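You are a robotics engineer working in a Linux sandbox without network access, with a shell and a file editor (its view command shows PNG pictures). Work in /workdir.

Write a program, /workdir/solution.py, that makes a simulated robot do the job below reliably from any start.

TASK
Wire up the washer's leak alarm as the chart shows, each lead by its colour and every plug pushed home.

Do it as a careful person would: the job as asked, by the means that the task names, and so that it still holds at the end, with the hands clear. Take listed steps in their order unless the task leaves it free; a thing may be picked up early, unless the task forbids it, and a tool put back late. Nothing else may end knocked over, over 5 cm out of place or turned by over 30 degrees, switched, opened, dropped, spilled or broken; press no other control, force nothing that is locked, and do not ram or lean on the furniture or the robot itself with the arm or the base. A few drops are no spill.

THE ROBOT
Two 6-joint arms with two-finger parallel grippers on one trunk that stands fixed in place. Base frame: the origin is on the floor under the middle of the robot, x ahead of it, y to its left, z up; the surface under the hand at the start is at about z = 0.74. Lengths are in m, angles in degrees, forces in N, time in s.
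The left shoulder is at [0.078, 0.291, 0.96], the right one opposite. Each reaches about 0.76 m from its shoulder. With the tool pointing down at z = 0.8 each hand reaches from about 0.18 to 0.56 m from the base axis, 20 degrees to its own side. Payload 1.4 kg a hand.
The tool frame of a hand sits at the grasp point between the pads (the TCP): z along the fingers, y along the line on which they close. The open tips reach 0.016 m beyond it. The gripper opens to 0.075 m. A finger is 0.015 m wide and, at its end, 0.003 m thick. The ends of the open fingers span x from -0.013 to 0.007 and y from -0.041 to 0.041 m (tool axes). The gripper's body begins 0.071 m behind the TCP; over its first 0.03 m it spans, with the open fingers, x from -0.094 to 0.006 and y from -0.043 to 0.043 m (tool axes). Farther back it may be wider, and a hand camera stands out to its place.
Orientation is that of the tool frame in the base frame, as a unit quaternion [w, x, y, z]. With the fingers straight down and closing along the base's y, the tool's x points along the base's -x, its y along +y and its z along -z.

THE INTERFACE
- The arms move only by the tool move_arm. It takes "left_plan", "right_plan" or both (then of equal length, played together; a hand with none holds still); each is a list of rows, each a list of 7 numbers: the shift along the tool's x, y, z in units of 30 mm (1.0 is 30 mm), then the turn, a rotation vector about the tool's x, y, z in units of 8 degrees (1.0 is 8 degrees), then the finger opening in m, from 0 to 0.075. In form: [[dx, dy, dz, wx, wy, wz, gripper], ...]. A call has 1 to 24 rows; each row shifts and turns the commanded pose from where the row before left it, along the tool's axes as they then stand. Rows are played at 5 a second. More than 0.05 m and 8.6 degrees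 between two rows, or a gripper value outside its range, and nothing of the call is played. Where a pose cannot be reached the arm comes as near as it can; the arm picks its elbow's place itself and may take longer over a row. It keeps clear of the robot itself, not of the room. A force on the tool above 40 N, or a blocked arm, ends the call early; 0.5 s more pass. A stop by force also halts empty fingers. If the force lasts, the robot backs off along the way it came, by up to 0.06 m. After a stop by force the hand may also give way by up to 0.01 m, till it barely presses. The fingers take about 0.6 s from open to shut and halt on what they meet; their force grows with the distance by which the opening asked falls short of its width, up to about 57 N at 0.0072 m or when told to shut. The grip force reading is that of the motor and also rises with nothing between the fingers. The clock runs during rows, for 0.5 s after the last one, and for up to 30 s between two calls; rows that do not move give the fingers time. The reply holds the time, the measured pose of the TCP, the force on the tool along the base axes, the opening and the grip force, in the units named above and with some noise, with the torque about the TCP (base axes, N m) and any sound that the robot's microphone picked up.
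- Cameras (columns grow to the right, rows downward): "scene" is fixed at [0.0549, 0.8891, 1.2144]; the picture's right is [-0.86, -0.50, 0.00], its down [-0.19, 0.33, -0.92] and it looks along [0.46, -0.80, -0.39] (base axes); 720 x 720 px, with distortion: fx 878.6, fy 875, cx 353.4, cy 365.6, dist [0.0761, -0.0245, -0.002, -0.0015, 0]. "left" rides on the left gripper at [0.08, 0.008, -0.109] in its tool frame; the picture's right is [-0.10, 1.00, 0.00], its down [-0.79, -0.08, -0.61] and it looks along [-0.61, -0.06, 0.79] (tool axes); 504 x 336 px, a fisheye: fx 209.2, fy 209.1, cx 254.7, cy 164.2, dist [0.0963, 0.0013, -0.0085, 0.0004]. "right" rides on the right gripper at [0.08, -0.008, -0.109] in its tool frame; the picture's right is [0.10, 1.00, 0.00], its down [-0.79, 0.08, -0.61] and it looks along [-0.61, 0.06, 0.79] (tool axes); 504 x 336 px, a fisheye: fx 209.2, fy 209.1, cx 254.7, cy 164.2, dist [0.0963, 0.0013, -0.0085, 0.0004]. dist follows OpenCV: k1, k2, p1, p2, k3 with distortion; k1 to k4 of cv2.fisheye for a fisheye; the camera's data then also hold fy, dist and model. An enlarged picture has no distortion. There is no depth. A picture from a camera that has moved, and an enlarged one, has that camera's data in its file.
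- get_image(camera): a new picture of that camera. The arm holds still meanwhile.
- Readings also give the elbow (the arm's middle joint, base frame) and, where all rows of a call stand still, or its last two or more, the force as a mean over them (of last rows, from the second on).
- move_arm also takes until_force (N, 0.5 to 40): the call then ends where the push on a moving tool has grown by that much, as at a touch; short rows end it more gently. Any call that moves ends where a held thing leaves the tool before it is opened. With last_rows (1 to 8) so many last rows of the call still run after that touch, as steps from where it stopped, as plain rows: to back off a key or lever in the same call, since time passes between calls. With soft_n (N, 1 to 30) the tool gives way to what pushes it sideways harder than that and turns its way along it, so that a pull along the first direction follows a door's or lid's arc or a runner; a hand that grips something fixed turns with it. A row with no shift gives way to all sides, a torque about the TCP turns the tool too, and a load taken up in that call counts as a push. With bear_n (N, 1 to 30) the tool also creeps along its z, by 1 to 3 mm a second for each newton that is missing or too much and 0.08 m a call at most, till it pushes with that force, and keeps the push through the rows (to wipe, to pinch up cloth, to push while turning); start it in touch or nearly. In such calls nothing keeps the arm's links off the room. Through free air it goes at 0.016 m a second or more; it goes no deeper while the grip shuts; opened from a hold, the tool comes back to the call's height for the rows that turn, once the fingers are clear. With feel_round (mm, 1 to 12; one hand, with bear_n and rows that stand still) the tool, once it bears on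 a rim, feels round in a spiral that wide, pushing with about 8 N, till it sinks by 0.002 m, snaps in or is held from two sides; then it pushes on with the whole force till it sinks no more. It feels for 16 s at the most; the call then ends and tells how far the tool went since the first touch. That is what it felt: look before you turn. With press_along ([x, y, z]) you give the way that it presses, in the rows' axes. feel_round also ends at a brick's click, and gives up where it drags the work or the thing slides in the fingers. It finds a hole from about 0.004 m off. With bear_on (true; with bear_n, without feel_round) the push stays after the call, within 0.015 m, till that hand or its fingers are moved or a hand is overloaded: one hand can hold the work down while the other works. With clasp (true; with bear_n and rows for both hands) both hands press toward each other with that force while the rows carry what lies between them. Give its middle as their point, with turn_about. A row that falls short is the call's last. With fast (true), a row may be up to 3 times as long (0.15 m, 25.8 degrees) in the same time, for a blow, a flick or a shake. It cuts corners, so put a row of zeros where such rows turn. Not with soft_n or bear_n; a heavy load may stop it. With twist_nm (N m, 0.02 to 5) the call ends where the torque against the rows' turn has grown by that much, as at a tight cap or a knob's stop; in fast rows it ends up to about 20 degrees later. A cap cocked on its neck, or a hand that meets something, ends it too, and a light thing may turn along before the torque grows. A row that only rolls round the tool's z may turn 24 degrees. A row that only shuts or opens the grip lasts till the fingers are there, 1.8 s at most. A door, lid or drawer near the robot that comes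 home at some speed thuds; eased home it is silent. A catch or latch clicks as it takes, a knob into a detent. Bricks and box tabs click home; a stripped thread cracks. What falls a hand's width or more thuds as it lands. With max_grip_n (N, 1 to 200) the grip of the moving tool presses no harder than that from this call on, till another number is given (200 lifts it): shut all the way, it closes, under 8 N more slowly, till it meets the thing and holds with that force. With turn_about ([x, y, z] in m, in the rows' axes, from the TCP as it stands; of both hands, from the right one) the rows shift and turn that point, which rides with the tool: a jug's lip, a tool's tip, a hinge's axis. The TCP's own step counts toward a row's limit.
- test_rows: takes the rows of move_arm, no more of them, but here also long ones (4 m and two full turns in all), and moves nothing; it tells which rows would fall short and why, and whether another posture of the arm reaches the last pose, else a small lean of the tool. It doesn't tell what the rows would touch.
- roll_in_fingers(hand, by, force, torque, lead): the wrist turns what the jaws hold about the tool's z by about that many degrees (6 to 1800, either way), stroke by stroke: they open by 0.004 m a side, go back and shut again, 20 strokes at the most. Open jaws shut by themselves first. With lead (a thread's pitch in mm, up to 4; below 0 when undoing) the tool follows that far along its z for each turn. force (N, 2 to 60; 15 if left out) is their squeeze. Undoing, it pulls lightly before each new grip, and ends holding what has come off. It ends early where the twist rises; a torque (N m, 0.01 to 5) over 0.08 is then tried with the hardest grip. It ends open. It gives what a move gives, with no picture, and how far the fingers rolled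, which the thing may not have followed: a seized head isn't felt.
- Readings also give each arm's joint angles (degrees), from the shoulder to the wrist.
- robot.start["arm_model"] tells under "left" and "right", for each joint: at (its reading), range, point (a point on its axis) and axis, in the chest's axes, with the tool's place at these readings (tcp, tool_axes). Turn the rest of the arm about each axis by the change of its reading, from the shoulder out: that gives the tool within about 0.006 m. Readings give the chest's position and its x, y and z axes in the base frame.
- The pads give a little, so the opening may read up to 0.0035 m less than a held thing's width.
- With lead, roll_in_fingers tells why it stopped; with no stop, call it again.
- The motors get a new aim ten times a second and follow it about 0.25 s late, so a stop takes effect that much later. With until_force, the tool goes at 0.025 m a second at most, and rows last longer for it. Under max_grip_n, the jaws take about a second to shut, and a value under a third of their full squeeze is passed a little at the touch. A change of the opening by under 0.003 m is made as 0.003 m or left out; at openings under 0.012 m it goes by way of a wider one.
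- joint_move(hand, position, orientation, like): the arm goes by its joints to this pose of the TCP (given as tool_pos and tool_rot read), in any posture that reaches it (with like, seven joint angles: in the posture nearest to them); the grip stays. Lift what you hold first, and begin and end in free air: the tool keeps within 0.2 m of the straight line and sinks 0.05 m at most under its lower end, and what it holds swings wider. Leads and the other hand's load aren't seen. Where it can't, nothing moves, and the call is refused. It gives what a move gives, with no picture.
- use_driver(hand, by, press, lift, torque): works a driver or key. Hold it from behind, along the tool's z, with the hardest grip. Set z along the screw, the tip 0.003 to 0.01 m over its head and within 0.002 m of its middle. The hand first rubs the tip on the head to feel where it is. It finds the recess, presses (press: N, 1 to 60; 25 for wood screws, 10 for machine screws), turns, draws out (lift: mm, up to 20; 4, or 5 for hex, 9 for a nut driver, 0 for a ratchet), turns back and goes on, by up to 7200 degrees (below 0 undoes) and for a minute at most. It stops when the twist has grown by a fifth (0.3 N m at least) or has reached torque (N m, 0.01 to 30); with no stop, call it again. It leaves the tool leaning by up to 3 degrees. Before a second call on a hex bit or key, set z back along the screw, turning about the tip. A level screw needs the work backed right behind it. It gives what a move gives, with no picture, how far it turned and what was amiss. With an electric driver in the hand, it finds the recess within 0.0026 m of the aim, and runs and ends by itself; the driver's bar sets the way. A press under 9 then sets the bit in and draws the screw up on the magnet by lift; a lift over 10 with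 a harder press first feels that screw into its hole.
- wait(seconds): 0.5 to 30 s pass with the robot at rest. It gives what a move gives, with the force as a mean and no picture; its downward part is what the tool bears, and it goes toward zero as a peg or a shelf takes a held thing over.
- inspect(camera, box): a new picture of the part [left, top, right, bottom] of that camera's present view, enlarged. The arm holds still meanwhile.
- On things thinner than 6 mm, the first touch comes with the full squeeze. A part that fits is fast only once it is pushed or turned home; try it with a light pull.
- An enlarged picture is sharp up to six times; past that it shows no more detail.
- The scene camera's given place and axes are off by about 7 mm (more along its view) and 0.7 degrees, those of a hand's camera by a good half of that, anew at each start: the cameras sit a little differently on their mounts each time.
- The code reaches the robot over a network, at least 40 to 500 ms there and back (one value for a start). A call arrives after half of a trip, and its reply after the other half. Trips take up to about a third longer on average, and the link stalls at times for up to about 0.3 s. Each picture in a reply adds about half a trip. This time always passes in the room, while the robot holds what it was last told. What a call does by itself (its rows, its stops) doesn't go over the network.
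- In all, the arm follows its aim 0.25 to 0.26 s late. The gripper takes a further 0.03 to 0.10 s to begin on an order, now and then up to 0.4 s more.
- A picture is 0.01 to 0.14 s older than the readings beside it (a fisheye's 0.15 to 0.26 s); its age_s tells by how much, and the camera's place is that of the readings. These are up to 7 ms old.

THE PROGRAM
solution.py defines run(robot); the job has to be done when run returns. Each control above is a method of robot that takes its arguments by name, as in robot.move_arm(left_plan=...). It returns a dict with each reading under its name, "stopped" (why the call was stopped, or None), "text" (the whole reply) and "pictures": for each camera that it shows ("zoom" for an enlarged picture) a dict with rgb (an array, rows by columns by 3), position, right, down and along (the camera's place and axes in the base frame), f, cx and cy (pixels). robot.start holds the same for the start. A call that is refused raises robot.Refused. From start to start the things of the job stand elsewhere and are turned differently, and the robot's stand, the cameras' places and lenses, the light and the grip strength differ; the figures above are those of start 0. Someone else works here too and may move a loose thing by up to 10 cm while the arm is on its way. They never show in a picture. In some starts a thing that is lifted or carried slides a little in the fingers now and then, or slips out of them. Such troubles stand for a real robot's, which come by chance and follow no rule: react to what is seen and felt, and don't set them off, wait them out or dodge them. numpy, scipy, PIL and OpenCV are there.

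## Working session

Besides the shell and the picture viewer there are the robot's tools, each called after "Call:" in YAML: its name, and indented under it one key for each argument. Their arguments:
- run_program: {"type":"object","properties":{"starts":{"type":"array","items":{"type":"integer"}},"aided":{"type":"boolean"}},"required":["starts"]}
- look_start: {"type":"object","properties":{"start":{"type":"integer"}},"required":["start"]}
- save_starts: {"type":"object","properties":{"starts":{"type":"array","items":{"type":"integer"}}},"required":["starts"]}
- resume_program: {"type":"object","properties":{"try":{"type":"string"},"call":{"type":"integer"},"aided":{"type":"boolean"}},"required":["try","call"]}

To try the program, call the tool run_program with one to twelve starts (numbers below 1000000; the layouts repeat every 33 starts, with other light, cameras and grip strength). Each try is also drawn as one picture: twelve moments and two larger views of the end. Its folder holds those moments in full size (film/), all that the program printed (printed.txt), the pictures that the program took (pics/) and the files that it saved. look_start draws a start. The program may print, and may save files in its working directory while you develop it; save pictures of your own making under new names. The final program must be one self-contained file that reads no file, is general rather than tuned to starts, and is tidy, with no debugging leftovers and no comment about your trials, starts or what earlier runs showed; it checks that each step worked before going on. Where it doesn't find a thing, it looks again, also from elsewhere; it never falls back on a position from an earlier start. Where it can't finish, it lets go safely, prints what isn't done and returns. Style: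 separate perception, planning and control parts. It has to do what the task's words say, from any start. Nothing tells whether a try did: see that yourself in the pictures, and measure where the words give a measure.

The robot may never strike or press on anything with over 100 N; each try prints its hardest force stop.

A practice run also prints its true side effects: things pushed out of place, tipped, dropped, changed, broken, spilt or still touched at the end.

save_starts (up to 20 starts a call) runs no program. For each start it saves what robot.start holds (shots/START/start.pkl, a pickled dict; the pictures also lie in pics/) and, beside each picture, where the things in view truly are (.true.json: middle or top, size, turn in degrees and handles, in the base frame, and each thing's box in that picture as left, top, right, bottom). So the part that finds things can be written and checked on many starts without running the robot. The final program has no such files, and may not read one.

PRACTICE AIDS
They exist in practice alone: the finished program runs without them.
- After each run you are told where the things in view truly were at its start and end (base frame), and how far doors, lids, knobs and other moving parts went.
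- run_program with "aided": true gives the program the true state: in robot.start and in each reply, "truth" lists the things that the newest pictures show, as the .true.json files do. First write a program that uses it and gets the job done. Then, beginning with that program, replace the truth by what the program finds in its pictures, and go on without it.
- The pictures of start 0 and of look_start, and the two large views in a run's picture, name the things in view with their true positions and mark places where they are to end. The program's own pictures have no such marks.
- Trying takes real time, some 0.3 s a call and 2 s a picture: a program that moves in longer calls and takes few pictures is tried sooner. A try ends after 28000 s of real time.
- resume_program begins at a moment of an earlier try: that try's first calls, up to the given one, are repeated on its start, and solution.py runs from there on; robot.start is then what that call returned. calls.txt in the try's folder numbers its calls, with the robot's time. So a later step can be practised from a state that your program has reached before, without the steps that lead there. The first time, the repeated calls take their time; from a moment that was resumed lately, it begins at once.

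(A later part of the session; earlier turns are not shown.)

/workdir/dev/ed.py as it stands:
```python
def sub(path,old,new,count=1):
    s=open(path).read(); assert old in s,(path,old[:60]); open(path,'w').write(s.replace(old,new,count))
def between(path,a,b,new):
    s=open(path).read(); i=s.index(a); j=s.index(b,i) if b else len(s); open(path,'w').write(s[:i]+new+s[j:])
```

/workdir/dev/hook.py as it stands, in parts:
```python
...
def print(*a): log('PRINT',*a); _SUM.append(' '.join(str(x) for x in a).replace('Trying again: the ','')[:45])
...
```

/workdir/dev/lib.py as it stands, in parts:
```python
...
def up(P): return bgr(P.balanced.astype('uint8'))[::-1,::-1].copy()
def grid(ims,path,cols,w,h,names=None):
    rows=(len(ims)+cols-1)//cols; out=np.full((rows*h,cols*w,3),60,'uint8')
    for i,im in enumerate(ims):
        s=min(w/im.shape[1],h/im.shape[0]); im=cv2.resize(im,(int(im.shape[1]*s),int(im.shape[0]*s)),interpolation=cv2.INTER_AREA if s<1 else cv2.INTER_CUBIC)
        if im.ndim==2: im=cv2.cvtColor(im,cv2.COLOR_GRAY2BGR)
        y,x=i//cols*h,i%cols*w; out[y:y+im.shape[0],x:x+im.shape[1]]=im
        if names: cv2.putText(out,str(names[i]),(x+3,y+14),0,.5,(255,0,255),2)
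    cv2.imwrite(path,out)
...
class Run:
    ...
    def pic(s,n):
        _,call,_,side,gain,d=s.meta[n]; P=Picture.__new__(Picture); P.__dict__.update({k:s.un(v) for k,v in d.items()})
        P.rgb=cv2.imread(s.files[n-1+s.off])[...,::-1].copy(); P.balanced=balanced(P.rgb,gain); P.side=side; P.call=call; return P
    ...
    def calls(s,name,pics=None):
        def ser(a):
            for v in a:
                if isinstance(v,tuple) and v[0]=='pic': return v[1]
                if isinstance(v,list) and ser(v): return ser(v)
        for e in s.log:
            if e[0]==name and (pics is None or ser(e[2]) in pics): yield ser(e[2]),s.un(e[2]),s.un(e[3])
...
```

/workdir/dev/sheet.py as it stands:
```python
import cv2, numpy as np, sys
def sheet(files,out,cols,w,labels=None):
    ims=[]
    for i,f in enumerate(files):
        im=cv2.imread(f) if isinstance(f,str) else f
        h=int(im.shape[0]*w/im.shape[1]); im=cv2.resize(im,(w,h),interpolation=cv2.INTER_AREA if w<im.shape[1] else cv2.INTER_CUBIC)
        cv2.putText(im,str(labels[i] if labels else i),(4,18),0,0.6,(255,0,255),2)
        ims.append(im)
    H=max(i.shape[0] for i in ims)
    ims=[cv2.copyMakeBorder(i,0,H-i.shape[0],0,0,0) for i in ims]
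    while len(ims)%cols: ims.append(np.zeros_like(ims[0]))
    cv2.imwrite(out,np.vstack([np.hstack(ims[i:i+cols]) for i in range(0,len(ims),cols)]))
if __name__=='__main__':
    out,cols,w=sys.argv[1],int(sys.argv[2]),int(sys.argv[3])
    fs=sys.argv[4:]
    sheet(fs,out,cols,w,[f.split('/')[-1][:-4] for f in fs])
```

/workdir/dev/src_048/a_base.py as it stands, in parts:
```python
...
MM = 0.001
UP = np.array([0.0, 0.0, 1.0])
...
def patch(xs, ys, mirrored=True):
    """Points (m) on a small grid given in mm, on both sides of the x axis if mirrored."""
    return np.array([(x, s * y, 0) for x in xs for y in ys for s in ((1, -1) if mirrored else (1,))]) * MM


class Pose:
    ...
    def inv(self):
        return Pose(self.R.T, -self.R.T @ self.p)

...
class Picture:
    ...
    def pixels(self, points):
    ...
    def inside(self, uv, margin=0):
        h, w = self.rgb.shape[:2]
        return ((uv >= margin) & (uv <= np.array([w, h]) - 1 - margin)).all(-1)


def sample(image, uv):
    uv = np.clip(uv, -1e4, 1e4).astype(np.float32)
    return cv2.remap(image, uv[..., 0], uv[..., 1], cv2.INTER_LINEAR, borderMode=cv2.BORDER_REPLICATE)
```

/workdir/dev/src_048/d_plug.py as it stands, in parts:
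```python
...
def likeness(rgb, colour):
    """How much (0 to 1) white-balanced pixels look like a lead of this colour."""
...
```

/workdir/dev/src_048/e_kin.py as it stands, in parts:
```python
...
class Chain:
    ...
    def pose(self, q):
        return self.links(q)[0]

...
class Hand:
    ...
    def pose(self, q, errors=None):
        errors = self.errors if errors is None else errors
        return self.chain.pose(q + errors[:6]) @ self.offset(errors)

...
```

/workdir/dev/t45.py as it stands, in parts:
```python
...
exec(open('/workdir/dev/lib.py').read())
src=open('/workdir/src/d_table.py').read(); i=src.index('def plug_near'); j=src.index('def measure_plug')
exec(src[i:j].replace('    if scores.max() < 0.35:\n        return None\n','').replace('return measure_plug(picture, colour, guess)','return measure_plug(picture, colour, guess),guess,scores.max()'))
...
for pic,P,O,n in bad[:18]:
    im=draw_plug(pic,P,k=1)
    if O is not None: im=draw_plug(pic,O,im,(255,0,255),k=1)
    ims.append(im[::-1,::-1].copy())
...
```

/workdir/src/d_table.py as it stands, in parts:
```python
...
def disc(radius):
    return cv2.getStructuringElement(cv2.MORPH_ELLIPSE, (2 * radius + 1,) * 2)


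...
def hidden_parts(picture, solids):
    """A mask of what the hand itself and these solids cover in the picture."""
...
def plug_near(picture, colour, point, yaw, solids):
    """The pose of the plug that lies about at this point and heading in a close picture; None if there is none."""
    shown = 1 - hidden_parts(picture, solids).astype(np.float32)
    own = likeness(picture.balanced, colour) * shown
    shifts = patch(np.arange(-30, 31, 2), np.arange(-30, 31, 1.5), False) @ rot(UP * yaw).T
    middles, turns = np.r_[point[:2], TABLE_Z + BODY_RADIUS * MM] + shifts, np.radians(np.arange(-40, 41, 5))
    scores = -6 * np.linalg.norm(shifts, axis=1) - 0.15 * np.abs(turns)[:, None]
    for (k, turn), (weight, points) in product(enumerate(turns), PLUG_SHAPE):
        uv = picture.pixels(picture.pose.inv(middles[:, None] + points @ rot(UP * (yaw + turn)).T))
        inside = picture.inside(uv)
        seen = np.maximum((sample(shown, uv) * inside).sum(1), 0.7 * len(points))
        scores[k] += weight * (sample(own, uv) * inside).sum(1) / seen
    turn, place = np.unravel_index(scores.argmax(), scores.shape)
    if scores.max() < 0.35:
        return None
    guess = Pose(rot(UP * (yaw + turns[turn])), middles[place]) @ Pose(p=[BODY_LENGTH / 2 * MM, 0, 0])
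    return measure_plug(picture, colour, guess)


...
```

View /workdir/view/a.png

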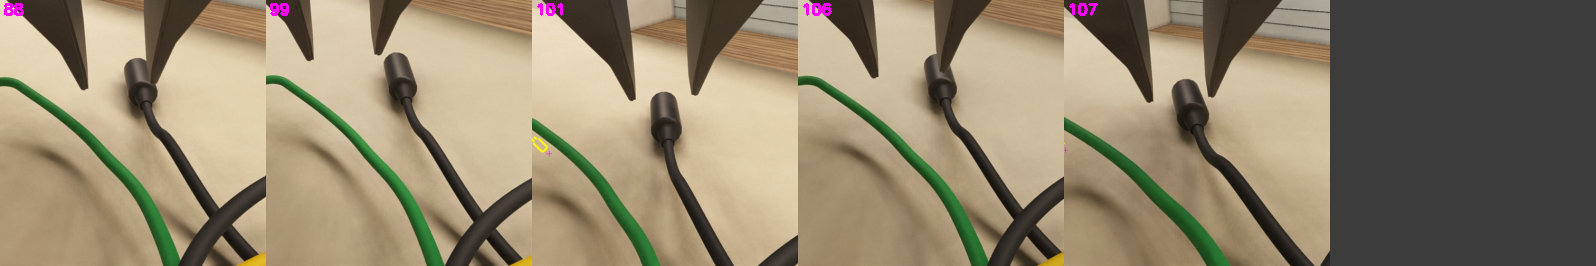

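```bash
cd /workdir; cat src/d_plug.py; cat dev/lib.py
```

```text
# ======================================================================================
# Perception: colours, plugs and fingers
# ======================================================================================

TABLE_COLOUR = np.array([205.0, 190.0, 155.0])
HUES = {"blue": (220, 30, 0.30), "green": (128, 38, 0.28), "red": (2, 13, 0.50), "yellow": (47, 9, 0.58),
        "orange": (24, 9, 0.68)}  # middle and spread of the hue, least saturation


def ramp(value, middle, width):
    return np.clip(0.5 + (value - middle) / width, 0, 1)


def likeness(rgb, colour):
    """How much (0 to 1) white-balanced pixels look like a lead of this colour."""
    hue, saturation, value = np.moveaxis(cv2.cvtColor(rgb.astype(np.float32) / 255, cv2.COLOR_RGB2HSV), -1, 0)
    if colour == "black":
        sheen = ramp(-value, -0.66, 0.14) * ramp(-saturation, -0.16, 0.05)
        return np.maximum(ramp(-value, -0.36, 0.14) * ramp(-saturation * value, -0.15, 0.06), sheen)
    middle, spread, least = HUES[colour]
    off = np.abs((hue - middle + 180) % 360 - 180)
    return ramp(-off, -spread, 6) * ramp(saturation, least, 0.16) * ramp(value, 0.28 if colour == "yellow" else 0.1, 0.1)


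def table_likeness(rgb):
    """How much (0 to 1) white-balanced pixels look like the bare table."""
    total = rgb.sum(-1) + 1.0
    tint = np.abs(rgb / total[..., None] - TABLE_COLOUR / TABLE_COLOUR.sum()).max(-1)
    return (ramp(-tint, -0.035, 0.02) * ramp(total, 300, 60)).astype(np.float32)


def balanced(rgb, gain):
    """The picture under the camera's gains, made as bright as usual where it shows enough of the table."""
    rgb = rgb * gain
    few = rgb[::6, ::6]
    table = few[table_likeness(few) > 0.9]
    if len(table) > 0.3 * few[..., 0].size:
        rgb *= TABLE_COLOUR / np.median(table, 0)
    return np.minimum(rgb, 255).astype(np.float32)


def white_balance(picture):
    """Gains for red, green and blue that give the table its usual colour in a picture from above it."""
    below = picture.pose.p[:2] + np.random.default_rng(0).uniform([0.03, -0.2], [0.2, 0.2], (3000, 2))
    uv = picture.pixels(picture.pose.inv(np.c_[below, np.full(len(below), TABLE_Z)]))
    colours = sample(picture.rgb, uv[picture.inside(uv)][None])[0].astype(float)
    brightness = colours.sum(1)
    return TABLE_COLOUR / np.median(colours[brightness > 0.7 * np.percentile(brightness, 80)], 0)


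def find_edges(picture, colour, uv, normals, reach):
    """Along each outward normal, how far off (pixels) the colour's region ends, and whether it does."""
    step, side = 0.5, 8
    along = np.arange(-reach - side * step, reach + side * step + 0.01, step)
    tangents = normals[:, ::-1] * [1, -1]
    line = uv[:, None] + along[None, :, None] * normals[:, None]
    rgb = np.mean([sample(picture.balanced, line + k * tangents[:, None]) for k in (-1, 0, 1)], 0)
    total = np.cumsum(np.pad(likeness(rgb, colour), ((0, 0), (1, 0))), 1)
    at = np.arange(side, len(along) - side)
    drop = ((total[:, at] - total[:, at - side]) - (total[:, at + side + 1] - total[:, at + 1])) / side
    rough = at[np.argmax(drop - 0.15 * np.abs(along[at]) / reach, 1)]
    slope = np.linalg.norm(np.gradient(cv2.GaussianBlur(rgb, (7, 1), 1.2), axis=1), axis=2)
    near = rough[:, None] + np.arange(-4, 5)
    strength = np.take_along_axis(slope, near, 1)
    strength = np.maximum(strength - 0.6 * strength.max(1, keepdims=True), 0) + 1e-9
    offsets = (strength * along[near]).sum(1) / strength.sum(1)
    return offsets, (drop.max(1) > 0.45) & picture.inside(uv, 5)


def rim(picture, plug, profile):
    """The outline of a turned part: points in the plug's frame, their outward normals, and its polygon."""
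    angles = np.linspace(0, 2 * np.pi, 60, endpoint=False)
    points = np.array([(s, r * np.cos(a), r * np.sin(a)) for s, r in profile for a in angles]) * MM
    uv = picture.pixels(plug(points)).astype(np.float32)
    order = cv2.convexHull(uv, returnPoints=False)[:, 0]
    order = np.r_[order, order[0]]
    length = np.r_[0, np.cumsum(np.linalg.norm(np.diff(uv[order], axis=0), axis=1))]

    def resample(values, where):
        return np.column_stack([np.interp(where % length[-1], length, column) for column in values[order].T])

    where = np.linspace(0, length[-1], 100 if profile is PLUG_PROFILE else 40, endpoint=False)
    normals = unit((resample(uv, where + 1) - resample(uv, where - 1))[:, ::-1] * [1, -1])
    normals *= np.sign(((resample(uv, where) - uv.mean(0)) * normals).sum(1, keepdims=True))
    return resample(points, where), normals, uv[order]


def plug_outline(picture, plug):
    """Where a plug in this pose (in the camera) would stand out from its background."""
    def clear_of(polygon, points):
        return np.array([cv2.pointPolygonTest(polygon, tuple(p), True) < -2 for p in picture.pixels(plug(points))])

    body, body_normals, body_polygon = rim(picture, plug, PLUG_PROFILE)
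    relief, relief_normals, _ = rim(picture, plug, RELIEF_PROFILE)
    tail = rim(picture, plug, [RELIEF_PROFILE[0], (-36.0, 3.3), (-60.0, 5.0)])[2]
    keep_body = clear_of(tail, body)
    keep_relief = clear_of(body_polygon, relief) & (relief[:, 0] > -35.5 * MM)
    return np.r_[body[keep_body], relief[keep_relief]], np.r_[body_normals[keep_body], relief_normals[keep_relief]]


def body_ends(points):
    """Which points of a plug's outline belong to the front and to the rear end of its body."""
    behind = -points[:, 0] / MM
    return behind < 0.8, (behind > BODY_LENGTH - 1.5) & (behind < BODY_LENGTH + 0.1)


PlugFit = namedtuple("PlugFit", "pose front rear seen")


def fit_plug(picture, colour, guess, prior, visible=None, reaches=(4.0, 2.0, 1.0, 0.6)):
    """Fits the plug's outline to the picture; prior gives further residuals for a pose.

    Tells also which share of the front end, of the rear end and of the whole outline was matched.
    """
    plug = guess
    for reach in reaches:
        points, normals = plug_outline(picture, plug)
        if visible is not None:
            keep = visible(plug(points))
            points, normals = points[keep], normals[keep]
        if len(points) < 12:
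            return PlugFit(plug, 0.0, 0.0, 0.0)
        per_mm = picture.focal[0] * MM / plug.p[2]
        uv = picture.pixels(plug(points))
        offsets, found = find_edges(picture, colour, uv, normals, max(reach * per_mm, 2.0))
        target = uv + offsets[:, None] * normals
        noise = max(0.2 * per_mm, 0.7) * max(reach, 1.0)

        def moved(change, start=plug):
            return Pose(start.R @ rot([0, *change[:2]]), start.p + change[2:])

        def misses(change):
            return ((picture.pixels(moved(change)(points)) - target) * normals).sum(1) / noise

        def cost(change):
            miss = misses(change)[found]
            return np.r_[0.5 * miss / np.sqrt(1 + (miss / 2) ** 2), prior(moved(change)), change / 0.3]

        change = least_squares(cost, np.zeros(5), x_scale=[0.02] * 2 + [0.001] * 3, method="lm").x
        good = found & (np.abs(misses(change)) < 2.2)
        plug = moved(change)
    return PlugFit(plug, *(float(good[end].sum() / max(end.sum(), 1)) for end in body_ends(points)), float(good.mean()))


def fit_fingers(picture, tool, opening):
    """The tool's true pose in the camera, from the outline of the open fingers; None if it is not plain."""
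    corners = np.array(FINGER_EDGE)
    edge = np.vstack([np.linspace(a, b, n)[1:-1] for a, b, n in zip(corners, corners[1:], (22, 12))])
    outward = np.gradient(edge, axis=0)[:, ::-1] * [-1, 1]
    edge, outward = np.r_[edge, [(1.6, 16.0)] * 3], np.r_[unit(outward), [(0.0, 1.0)] * 3]
    points = np.array([(FINGER_BACK, s * (opening / MM / 2 + y), z) for s in (1, -1) for y, z in edge]) * MM
    outward = np.array([(0.0, s * y, z) for s in (1, -1) for y, z in outward]) * MM
    for reach in (10.0, 5.0, 2.5, 1.0, 0.7):
        uv = picture.pixels(tool(points))
        along = unit(picture.pixels(tool(points + np.cross(outward, [1, 0, 0]))) - uv)
        normals = along[:, ::-1] * [1, -1]
        normals *= np.sign(((picture.pixels(tool(points + outward)) - uv) * normals).sum(1, keepdims=True))
        per_mm = picture.focal[0] * MM / tool.p[2]
        offsets, found = find_edges(picture, "black", uv, normals, reach * per_mm)

        def misses(shift, start=tool):
            return (((picture.pixels(start(points) + shift) - uv) * normals).sum(1) - offsets) / per_mm

        shift = least_squares(lambda s: np.r_[misses(s)[found] / (0.15 * reach), s / 0.02], np.zeros(3),
                              loss="cauchy", x_scale=MM).x
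        good = found & (np.abs(misses(shift)) < 0.4)
        tool = tool.shifted(shift)
    return tool if good.reshape(2, -1).mean(1).min() > 0.6 else None


def between_fingers(picture, tool, points):
    """Which points (camera frame) of a held plug are seen free of the fingers."""
    eye, spots = tool.inv.p, tool.inv(points)
    back = eye + (spots - eye) * ((FINGER_BACK * MM - eye[0]) / (spots[:, :1] - eye[0]))
    gap = (BODY_RADIUS - 1.2) * MM
    covered = (spots[:, 0] < FINGER_BACK * MM) & (back[:, 2] < 17 * MM) & (np.abs(back[:, 1]) > gap)
    return ~covered & (np.abs(spots[:, 1]) < gap)


def held_pose(x, z, pitch):
    """A plug between the pads: its body's middle at x, z (tool frame), its pin at this angle from -x towards z."""
    axis = np.array([-np.cos(pitch), 0.0, np.sin(pitch)])
    return Pose(np.column_stack([axis, [0, 1, 0], np.cross(axis, [0, 1, 0])]),
                np.array([x, 0.0, z]) + axis * BODY_LENGTH / 2 * MM)


def fit_held(picture, colour, tool, guess):
    """The pose (tool frame) of a plug in the shut fingers, from its two ends.

    The fingers shade it, so the ends are found as sharp changes of colour of the right shape.
    """
    smooth = cv2.GaussianBlur(np.sqrt(picture.balanced / 255) * 255, (0, 0), 1.0)
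    slopes = [cv2.Sobel(smooth, cv2.CV_32F, dx, 1 - dx) / 8 for dx in (1, 0)]
    own = cv2.GaussianBlur(np.maximum(likeness(picture.balanced, colour), 0.7 * likeness(picture.balanced, "black")),
                           (0, 0), 1.5)
    middle = guess([-BODY_LENGTH / 2 * MM, 0, 0])
    start = np.array([middle[0], middle[2], np.arctan2(guess.R[2, 0], -guess.R[0, 0])])
    sight = unit(middle - tool.inv.p)[[0, 2]]
    per_mm = picture.focal[0] * MM / tool(middle)[2]

    def pose_of(v):
        across, deeper, turn, sideways = v
        x, z = start[:2] + deeper * sight + across * np.array([-sight[1], sight[0]])
        return held_pose(x, z, start[2] + turn).shifted([0, sideways, 0])

    def outline(v):
        plug = tool @ pose_of(v)
        points, normals = plug_outline(picture, plug)
        keep = np.logical_or(*body_ends(points)) & between_fingers(picture, tool, plug(points))
        return points[keep], normals[keep], picture.pixels(plug(points[keep]))

    def edginess(uv, normals):
        slope = sum(sample(s, uv) * normals[..., k, None] for k, s in enumerate(slopes))
        drop = sample(own, uv - 3 * normals) - sample(own, uv + 3 * normals)
        return np.sqrt(np.minimum(np.linalg.norm(slope, axis=2), 25) / 25) * np.clip(0.55 + 0.7 * drop, 0.1, 1)

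    best, best_score = None, -1.0
    shifts = np.arange(-7, 7.01, 0.25) * MM
    for turn in np.radians(np.arange(-15, 15.01, 1.0)):
        points, normals, uv = outline((0, 0, turn, 0))
        front = points[:, 0] > -10 * MM
        if min(front.sum(), (~front).sum()) < 3:
            continue
        motion = (picture.pixels((tool @ pose_of((MM, 0, turn, 0)))(points)) - uv) / MM
        value = edginess(uv + shifts[:, None, None] * motion, normals[None])
        score = value[:, front].mean(1) + value[:, ~front].mean(1) - (shifts / 0.03) ** 2 - (turn / 0.6) ** 2
        if score.max() > best_score:
            best, best_score = np.array([shifts[score.argmax()], 0, turn, 0]), score.max()
    if best is None:
        return PlugFit(guess, 0.0, 0.0, 0.0)
    for reach in (0.7, 0.5, 0.4):
        points, normals, uv = outline(best)
        along = np.linspace(-reach, reach, 21) * per_mm
        value = edginess(uv[None] + along[:, None, None] * normals[None], normals[None])
        found = value.max(0) > 0.2
        sharp = np.linalg.norm(sum(sample(s, uv[None] + along[:, None, None] * normals[None]) * normals[:, k, None]
                                   for k, s in enumerate(slopes)), axis=2) * (value > 0.6 * value.max(0))
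        sharp = np.maximum(sharp - 0.75 * sharp.max(0), 0) + 1e-9
        target = uv + ((sharp * along[:, None]).sum(0) / sharp.sum(0))[:, None] * normals

        def misses(v):
            return ((picture.pixels((tool @ pose_of(v))(points)) - target) * normals).sum(1) / per_mm

        def cost(v):
            miss = misses(v)[found] / 0.2
            return np.r_[0.5 * miss / np.sqrt(1 + (miss / 2) ** 2), v / [0.01, 0.001, 0.3, 0.0004]]

        best = least_squares(cost, best, x_scale=[MM, MM, 0.02, MM], method="lm").x
    good, front = found & (np.abs(misses(best)) < 0.3), points[:, 0] > -10 * MM
    return PlugFit(pose_of(best), *(float(good[part].sum() / max(part.sum(), 1)) for part in (front, ~front)),
                   float(best_score / 2))


class Hold:
    """A plug in the shut fingers. Its height and pitch are known from the grasp; pictures tell the rest."""

    LOOKS_RAISED = np.radians(2.4)  # the pitch that the shading of a plug's ends feigns
    TRUST = np.array([1.0, 0.0, 9.0])  # in what the grasp tells of the plug's place along, across and upward

    def __init__(self, colour, pose):
        self.colour, self.pose, self.looked = colour, pose, None

    @property
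    def tip(self):
        return self.pose([PIN_LENGTH[self.colour] * MM, 0, 0])

    def update(self, picture):
        """Takes in a close picture and tells whether the plug was plain in it."""
        fit = fit_held(picture, self.colour, picture.fingers, self.looked or self.pose)
        if min(fit.front, fit.rear) < 0.5:
            return False
        tail = np.array([-BODY_LENGTH * MM, 0, 0])
        if self.looked is None:
            turn = (self.pose.inv @ fit.pose).R[2, 0] - self.LOOKS_RAISED
            eye, rear = self.pose.inv([picture.fingers.inv.p, fit.pose(tail)])
            sight = rear - eye
            rear = self.pose(eye + sight * ((self.TRUST * sight) @ (tail - eye)) / (self.TRUST @ sight**2))
            least = np.radians(4.0)
        else:
            turn = (self.looked.inv @ fit.pose).R[2, 0]
            rear = self.pose(tail) + fit.pose(tail) - self.looked(tail)
            least = np.radians(1.7)
        axes = self.pose.R @ rot([0, -turn * (abs(turn) > least), 0])
        self.pose, self.looked = Pose(axes, rear - axes @ tail), fit.pose
        return True

    def draw_back(self, eye, by, direction):
        """Moves the plug along the line of sight, which pictures leave open, by this much against a direction."""
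        sight = self.pose([-BODY_LENGTH * MM, 0, 0]) - eye
        self.pose = self.pose.shifted(-sight * by / (sight @ direction))

    def raise_tip(self, by):
        """Pitches the plug about its rear end, whose place is known best."""
        tail = Pose(p=[-BODY_LENGTH * MM, 0, 0])
        angle = by / ((BODY_LENGTH + PIN_LENGTH[self.colour]) * MM)
        self.pose = self.pose @ tail @ Pose(rot([0, -angle, 0])) @ tail.inv

    def entangled(self, picture):
        """Whether another lead's cable is caught between the fingers above the plug."""
        top = patch(range(-26, 1), (1, 3)) + BODY_RADIUS * MM * UP
        rgb = sample(picture.balanced, picture.pixels((picture.fingers @ self.pose)(top))[None])
        return any(likeness(rgb, other).mean() > 0.08 for other in COLOURS if other not in (self.colour, "black"))


def spot_siren(picture):
    """Roughly where the orange siren stands (base frame), or None."""
    xs, ys = np.arange(0.3, 0.8, 0.004), np.arange(-0.55, 0.35, 0.004)
    grid = np.stack(np.broadcast_arrays(xs[:, None], ys[None], TABLE_Z + 0.055), -1)
    uv = picture.pixels(picture.pose.inv(grid))
    orange = cv2.GaussianBlur(likeness(sample(picture.balanced, uv), "orange") * picture.inside(uv), (0, 0), 5)
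    _, best, _, (column, row) = cv2.minMaxLoc(orange)
    return grid[row, column] if best > 0.25 else None


import glob,pickle,sys,time
exec(''.join(open(f).read() for f in sorted(glob.glob('/workdir/src/*.py'))))
np.set_printoptions(precision=4, suppress=True, linewidth=170)
sys.path.insert(0,'/workdir/dev')
from sheet import sheet
def bgr(im): return cv2.cvtColor(np.ascontiguousarray(im),cv2.COLOR_RGB2BGR)
def ypr(R): return Rotation.from_matrix(R).as_euler('ZYX',degrees=True).round(2)
def draw_plug(P,plug,im=None,col=(0,255,255),k=2):
    im=cv2.resize(bgr(P.rgb),None,fx=k,fy=k,interpolation=cv2.INTER_CUBIC) if im is None else im
    pts,_=plug_outline(P,plug)
    for u in P.pixels(plug(pts)): cv2.circle(im,tuple(((u+.5)*k*16-8).round().astype(int)),16,col,-1,cv2.LINE_AA,4)
    u=P.pixels(plug([.014,0,0])); cv2.drawMarker(im,tuple(((u+.5)*k).astype(int)),(255,0,255),cv2.MARKER_CROSS,10)
    return im
def revive(d):
    P=Picture.__new__(Picture); P.__dict__.update(d)
    for k in ('read','pose','fingers'): setattr(P,k,Pose(*d[k]))
    return P
def load_survey(path):
    S=pickle.load(open(path,'rb')); out={}
    for k,d in S.items():
        if k in('start','state'): out[k]=d; continue
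        side='left' if k.startswith('left') else 'right'
        P=out[k]=revive(d); P.side=side
        P.balanced=balanced(P.rgb,white_balance(Picture(S['start']['pictures'][side])))
    return out
def up(P): return bgr(P.balanced.astype('uint8'))[::-1,::-1].copy()
def grid(ims,path,cols,w,h,names=None):
    rows=(len(ims)+cols-1)//cols; out=np.full((rows*h,cols*w,3),60,'uint8')
    for i,im in enumerate(ims):
        s=min(w/im.shape[1],h/im.shape[0]); im=cv2.resize(im,(int(im.shape[1]*s),int(im.shape[0]*s)),interpolation=cv2.INTER_AREA if s<1 else cv2.INTER_CUBIC)
        if im.ndim==2: im=cv2.cvtColor(im,cv2.COLOR_GRAY2BGR)
        y,x=i//cols*h,i%cols*w; out[y:y+im.shape[0],x:x+im.shape[1]]=im
        if names: cv2.putText(out,str(names[i]),(x+3,y+14),0,.5,(255,0,255),2)
    cv2.imwrite(path,out)
COLS={'blue':(255,80,0),'red':(0,0,255),'yellow':(0,200,255),'green':(0,160,0),'black':(0,0,0)}
def draw_top(V,plugs=None):
    im=bgr((V.rgb*(.35+.65*V.shown[...,None])).astype('uint8'))
    px=lambda p:tuple(((p[:2]-V.origin)/MM).round().astype(int))
    for c in COLS:
        for s in (V.plugs(c) if plugs is None else [p for p in plugs if p.colour==c]):
            cv2.arrowedLine(im,px(s.middle),px(s.middle+.035*heading(s.yaw)),(255,0,255),1,cv2.LINE_AA)
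            for p in V.trace(c,s.middle-.022*heading(s.yaw),s.yaw+np.pi,.2): cv2.circle(im,px(p),1,(255,255,255),-1)
    return np.ascontiguousarray(im.transpose(1,0,2)[::-1,::-1])
class Run:
    def __init__(s,name):
        s.dir=glob.glob(f'/workdir/runs/{name}')[0]; s.start,s.log,s.state=pickle.load(open(s.dir+'/log.pkl','rb'))
        s.files=sorted(glob.glob(s.dir+'/pics/*zoom.png'),key=lambda f:int(f.split('/')[-1].split('_')[0])); s.meta={e[2]:e for e in s.log if e[0]=='look'}; s.off=len(s.files)-len(s.meta)
    def pic(s,n):
        _,call,_,side,gain,d=s.meta[n]; P=Picture.__new__(Picture); P.__dict__.update({k:s.un(v) for k,v in d.items()})
        P.rgb=cv2.imread(s.files[n-1+s.off])[...,::-1].copy(); P.balanced=balanced(P.rgb,gain); P.side=side; P.call=call; return P
    def un(s,o):
        if isinstance(o,tuple):
            if o[0]=='pose': return Pose(o[1],o[2])
            if o[0]=='pic': return s.pic(o[1])
            if o[0]=='solid': return Solid(Pose(o[1],o[2]),o[3])
        if isinstance(o,list): return [s.un(v) for v in o]
        if isinstance(o,dict): return {k:s.un(v) for k,v in o.items()}
        return o
    def calls(s,name,pics=None):
        def ser(a):
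            for v in a:
                if isinstance(v,tuple) and v[0]=='pic': return v[1]
                if isinstance(v,list) and ser(v): return ser(v)
        for e in s.log:
            if e[0]==name and (pics is None or ser(e[2]) in pics): yield ser(e[2]),s.un(e[2]),s.un(e[3])
def crop_plug(P,plug,k=2,half=30):
    im=draw_plug(P,plug,k=k); c=P.pixels(plug([-.012,0,0]))*k; h=int(half*MM*P.focal[0]/plug.p[2]*k)
    return cv2.getRectSubPix(im,(2*h,2*h),tuple(map(float,c)))[::-1,::-1].copy()
```

```bash
cd /workdir; sed -i 's/im=draw_plug(pic,P,k=1)/im=draw_plug(pic,pic.pose.inv@P,k=1)/; s/im=draw_plug(pic,O,im/im=draw_plug(pic,pic.pose.inv@O,im/; s/grid(ims,.view\/a.png.,6,266,266/grid(ims,"view\/a.png",5,380,380/' dev/t45.py; python dev/t45.py '048*' | tail -3
```

```text
5 [[ 0.    0.    0.    0.5   0.09  0.  ]
 [ 0.17  0.    0.01  0.6   0.1   0.  ]
 [11.25  2.57 11.9   0.7   0.21  1.  ]]
```

View /workdir/view/a.png

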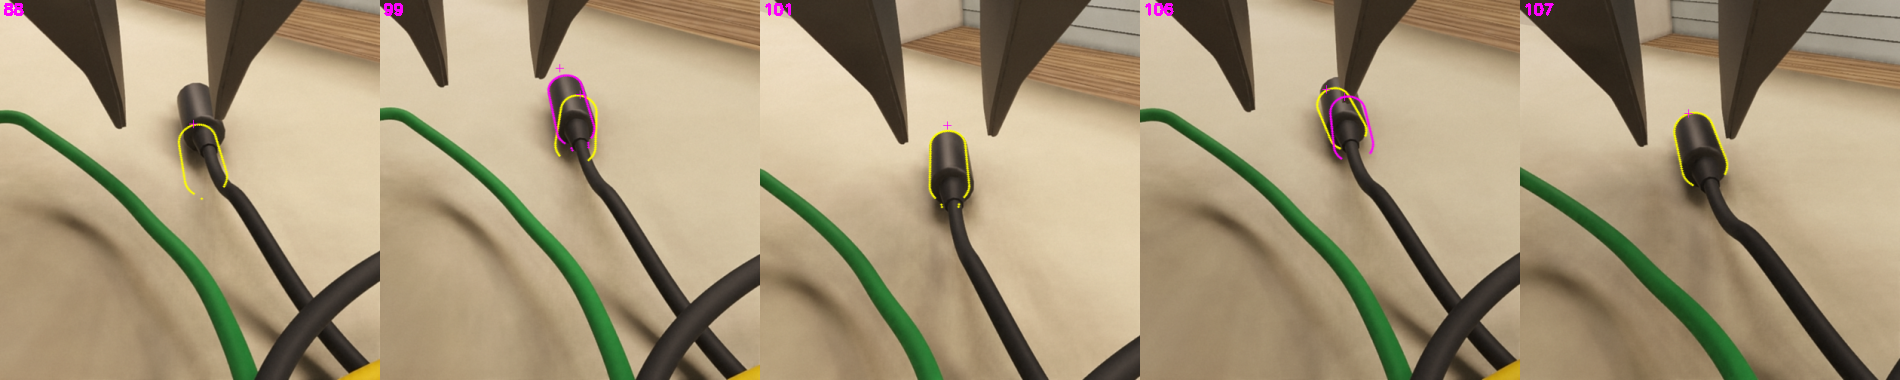

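```bash
cd /workdir; cat > dev/t46.py <<'E'
exec(open('/workdir/dev/lib.py').read())
R=Run('048*'); ims=[]
for n in (88,99,101):
    P=R.pic(n); hsv=cv2.cvtColor(P.balanced/255,cv2.COLOR_RGB2HSV)
    ims+=[up(P),(likeness(P.balanced,'black')*255).astype('uint8')[::-1,::-1].copy(),(np.clip(hsv[...,1]*2,0,1)*255).astype('uint8')[::-1,::-1].copy(),(hsv[...,2]*255).astype('uint8')[::-1,::-1].copy()]
    print(P.rgb.shape)
    h=hsv[::-1,::-1]
    if n==99:
        k=P.rgb.shape[0]/380
        for y in range(75,140,8): print([tuple(h[int(y*k),int(x*k),1:].round(2).tolist()) for x in range(170,222,7)])
grid(ims,'view/a.png',4,330,330)
E
python dev/t46.py
```

```text
(504, 504, 3)
(504, 504, 3)
[(0.20999999344348907, 0.8700000047683716), (0.20999999344348907, 0.8600000143051147), (0.23000000417232513, 0.5600000023841858), (0.20000000298023224, 0.8100000023841858), (0.2199999988079071, 0.8700000047683716), (0.23000000417232513, 0.8700000047683716), (0.2199999988079071, 0.8700000047683716), (0.2199999988079071, 0.8600000143051147)]
[(0.18000000715255737, 0.8700000047683716), (0.20000000298023224, 0.25999999046325684), (0.20000000298023224, 0.47999998927116394), (0.20000000298023224, 0.36000001430511475), (0.23000000417232513, 0.28999999165534973), (0.2199999988079071, 0.8600000143051147), (0.2199999988079071, 0.8600000143051147), (0.20999999344348907, 0.8600000143051147)]
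[(0.3400000035762787, 0.3700000047683716), (0.17000000178813934, 0.23000000417232513), (0.20000000298023224, 0.4399999976158142), (0.1899999976158142, 0.4099999964237213), (0.20000000298023224, 0.2800000011920929), (0.28999999165534973, 0.5), (0.2199999988079071, 0.8500000238418579), (0.2199999988079071, 0.8600000143051147)]
[(0.3499999940395355, 0.4399999976158142), (0.2199999988079071, 0.23000000417232513), (0.1899999976158142, 0.3400000035762787), (0.20000000298023224, 0.49000000953674316), (0.20000000298023224, 0.3199999928474426), (0.2199999988079071, 0.3100000023841858), (0.23999999463558197, 0.8199999928474426), (0.23000000417232513, 0.8299999833106995)]
[(0.2800000011920929, 0.6899999976158142), (0.2800000011920929, 0.23999999463558197), (0.1899999976158142, 0.27000001072883606), (0.18000000715255737, 0.5199999809265137), (0.20999999344348907, 0.3799999952316284), (0.23000000417232513, 0.2800000011920929), (0.23999999463558197, 0.800000011920929), (0.23999999463558197, 0.8100000023841858)]
[(0.33000001311302185, 0.5199999809265137), (0.30000001192092896, 0.25999999046325684), (0.25999999046325684, 0.1899999976158142), (0.3199999928474426, 0.1599999964237213), (0.33000001311302185, 0.17000000178813934), (0.2800000011920929, 0.2199999988079071), (0.33000001311302185, 0.3400000035762787), (0.25, 0.800000011920929)]
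[(0.3199999928474426, 0.5099999904632568), (0.41999998688697815, 0.20000000298023224), (0.38999998569488525, 0.12999999523162842), (0.23999999463558197, 0.18000000715255737), (0.20999999344348907, 0.3199999928474426), (0.20999999344348907, 0.20999999344348907), (0.3700000047683716, 0.2199999988079071), (0.27000001072883606, 0.7799999713897705)]
[(0.3100000023841858, 0.5299999713897705), (0.47999998927116394, 0.18000000715255737), (0.38999998569488525, 0.15000000596046448), (0.20999999344348907, 0.17000000178813934), (0.20999999344348907, 0.33000001311302185), (0.20999999344348907, 0.25), (0.3499999940395355, 0.2199999988079071), (0.27000001072883606, 0.7400000095367432)]
[(0.28999999165534973, 0.5899999737739563), (0.36000001430511475, 0.3499999940395355), (0.4099999964237213, 0.12999999523162842), (0.28999999165534973, 0.15000000596046448), (0.30000001192092896, 0.10999999940395355), (0.36000001430511475, 0.10999999940395355), (0.33000001311302185, 0.5799999833106995), (0.2800000011920929, 0.7400000095367432)]
(504, 504, 3)
```

View /workdir/view/a.png

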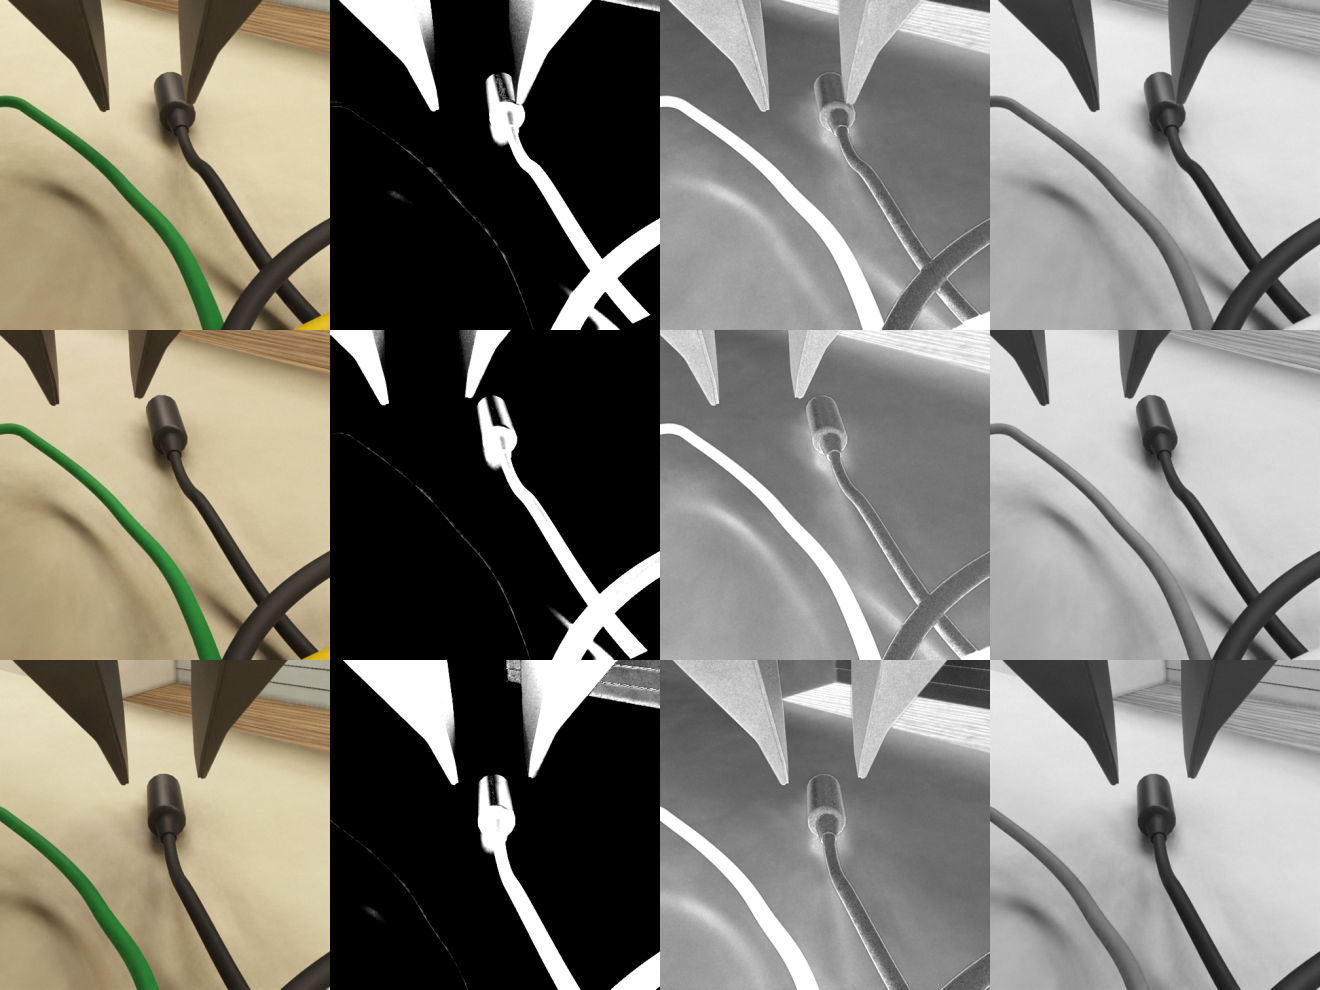

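```bash
cd /workdir; cat > dev/t47.py <<'E'
exec(open('/workdir/dev/lib.py').read())
import re
# (value, saturation) of black plug bodies and of table/shadow round coloured plugs, per run
for d in sorted(glob.glob('/workdir/runs/04[2358]*')):
    R=Run(d.split('/')[-1]); body=[]; shade=[]
    for n,a,r in R.calls('measure_plug'):
        P,col=a[0],a[1]
        if r is a[2]: continue
        hsv=cv2.cvtColor(P.balanced/255,cv2.COLOR_RGB2HSV); hid=hidden_parts(P,[])
        if col=='black':
            uv=P.pixels(P.pose.inv(r(patch(np.arange(-24,-3,1.),np.arange(0,4.6,.5)))))
            body.append(sample(hsv,uv[None])[0][sample(hid,uv[None])[0]==0])
        elif col!='yellow':
            uv=P.pixels(P.pose.inv(r(patch(np.arange(-40,10,1.),np.arange(5,20,.5))-.0065*UP)))
            h=sample(hsv,uv[None])[0][(sample(hid,uv[None])[0]==0)&P.inside(uv)]
            shade.append(h[(h[:,0]>15)&(h[:,0]<60)])
    out=d[-11:]
    for name,X in(('body',body),('shade',shade)):
        if not X: continue
        X=np.vstack(X); out+=f' | {name}'
        for lo,hi in((.3,.4),(.4,.5),(.5,.6)):
            m=(X[:,2]>lo)&(X[:,2]<hi)
            out+=f' {m.mean():.2f}:'+(f'{np.percentile(X[m,1],90 if name=="body" else 10):.2f}' if m.sum()>10 else ' -- ')
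    print(out)
E
python dev/t47.py
```

```text
042_start11 | body 0.03:0.12 0.00: --  0.00: --  | shade 0.01:0.29 0.03:0.27 0.14:0.25
042_start15 | body 0.13:0.10 0.06:0.09 0.00: --  | shade 0.00:0.18 0.02:0.23 0.10:0.24
042_start16 | body 0.10:0.12 0.00: --  0.00: --  | shade 0.00:0.18 0.03:0.25 0.13:0.25
/042_start3 | body 0.10:0.11 0.01:0.11 0.00: --  | shade 0.02:0.27 0.06:0.28 0.16:0.27
/042_start4 | body 0.12:0.11 0.00: --  0.00: --  | shade 0.01:0.22 0.03:0.25 0.12:0.25
/042_start5 | body 0.18:0.10 0.01: --  0.00: --  | shade 0.01:0.20 0.05:0.21 0.12:0.23
043_start17 | body 0.04:0.15 0.00: --  0.00: --  | shade 0.01:0.31 0.05:0.32 0.14:0.30
043_start18 | body 0.12:0.13 0.00: --  0.00: --  | shade 0.00:0.20 0.02:0.28 0.08:0.27
043_start19 | body 0.06:0.17 0.00: --  0.00: --  | shade 0.01:0.21 0.04:0.23 0.11:0.24
043_start20 | body 0.04:0.15 0.00: --  0.00: --  | shade 0.01:0.29 0.05:0.30 0.13:0.28
043_start21 | body 0.03:0.12 0.00:0.08 0.00: --  | shade 0.01:0.23 0.06:0.27 0.17:0.27
043_start22 | body 0.03:0.15 0.00:0.88 0.00:0.80 | shade 0.00:0.29 0.05:0.30 0.13:0.29
043_start23 | body 0.06:0.13 0.00: --  0.00: --  | shade 0.01:0.32 0.05:0.30 0.16:0.29
043_start24 | body 0.03:0.15 0.01:0.15 0.00: --  | shade 0.01:0.26 0.04:0.27 0.15:0.28
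045_start23 | body 0.03:0.13 0.01: --  0.00: --  | shade 0.01:0.20 0.03:0.26 0.12:0.28
045_start25 | body 0.13:0.10 0.00: --  0.00: --  | shade 0.00:0.14 0.02:0.24 0.09:0.23
045_start26 | body 0.07:0.15 0.01:0.14 0.00: --  | shade 0.01:0.30 0.05:0.31 0.14:0.29
045_start27 | body 0.09:0.12 0.00: --  0.00: --  | shade 0.00:0.19 0.04:0.22 0.14:0.24
045_start28 | body 0.05:0.17 0.02:0.16 0.00: --  | shade 0.00:0.34 0.04:0.31 0.13:0.31
045_start29 | body 0.13:0.09 0.00: --  0.00: --  | shade 0.00:0.16 0.03:0.23 0.11:0.23
045_start30 | body 0.11:0.09 0.00: --  0.00: --  | shade 0.00:0.19 0.02:0.24 0.11:0.25
/045_start5 | body 0.09:0.10 0.09:0.11 0.03:0.11 | shade 0.01:0.19 0.06:0.21 0.14:0.23
048_start28 | body 0.16:0.24 0.07:0.22 0.01:0.31
```

```bash
cd /workdir; cat > dev/e13.py <<'E'
import sys; sys.path.insert(0,'/workdir/dev')
from ed import *
sub('d_table.py','''    own = likeness(picture.balanced, colour) * shown
''','''    gloss = disc(round(3 * MM * picture.focal[0] / np.linalg.norm(point - picture.pose.p)))
    own = cv2.morphologyEx(likeness(picture.balanced, colour), cv2.MORPH_CLOSE, gloss) * shown
''')
E
(cd src && python ../dev/e13.py); python dev/t45.py '048*' '047*' '045*' '043*' | tail -30
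```

```text
043_start18 213 red [-12.9  -0.7   0.2] -1 0.78 False
043_start18 215 red OLD NONE 0.5 False
043_start22 279 black [ 5.6 -0.  -0.2] 0 0.7 False
043_start22 280 black [-15.2  -1.8   0.2] 5 0.71 False
043_start22 281 black [-1.8 -0.1  0. ] 9 0.52 True
043_start22 284 black [ 3.4 -0.   0.3] 0 0.69 False
043_start22 302 black [-8.1 -0.8 -0.4] 3 0.74 False
043_start22 303 black [-11.9  -1.7   0. ] 7 0.71 False
043_start22 304 black [-11.9  -2.1  -0.3] 11 0.64 False
043_start22 307 black [ 6.7 -0.2  1.2] -2 0.76 True
045_start26 207 black OLD NONE 0.7 False
048_start28 88 black OLD NONE 0.48 False
048_start28 99 black [-8.9  1.1  7.8] -1 0.55 False
048_start28 101 black OLD NONE 0.68 False
048_start28 106 black [8.6 3.1 0. ] 9 0.52 True
048_start28 107 black OLD NONE 0.6 False
389 [[0.   0.   0.   0.7  0.09 0.  ]
 [0.   0.   0.   0.76 0.1  0.  ]
 [0.07 0.   0.03 0.79 0.12 0.  ]]
```

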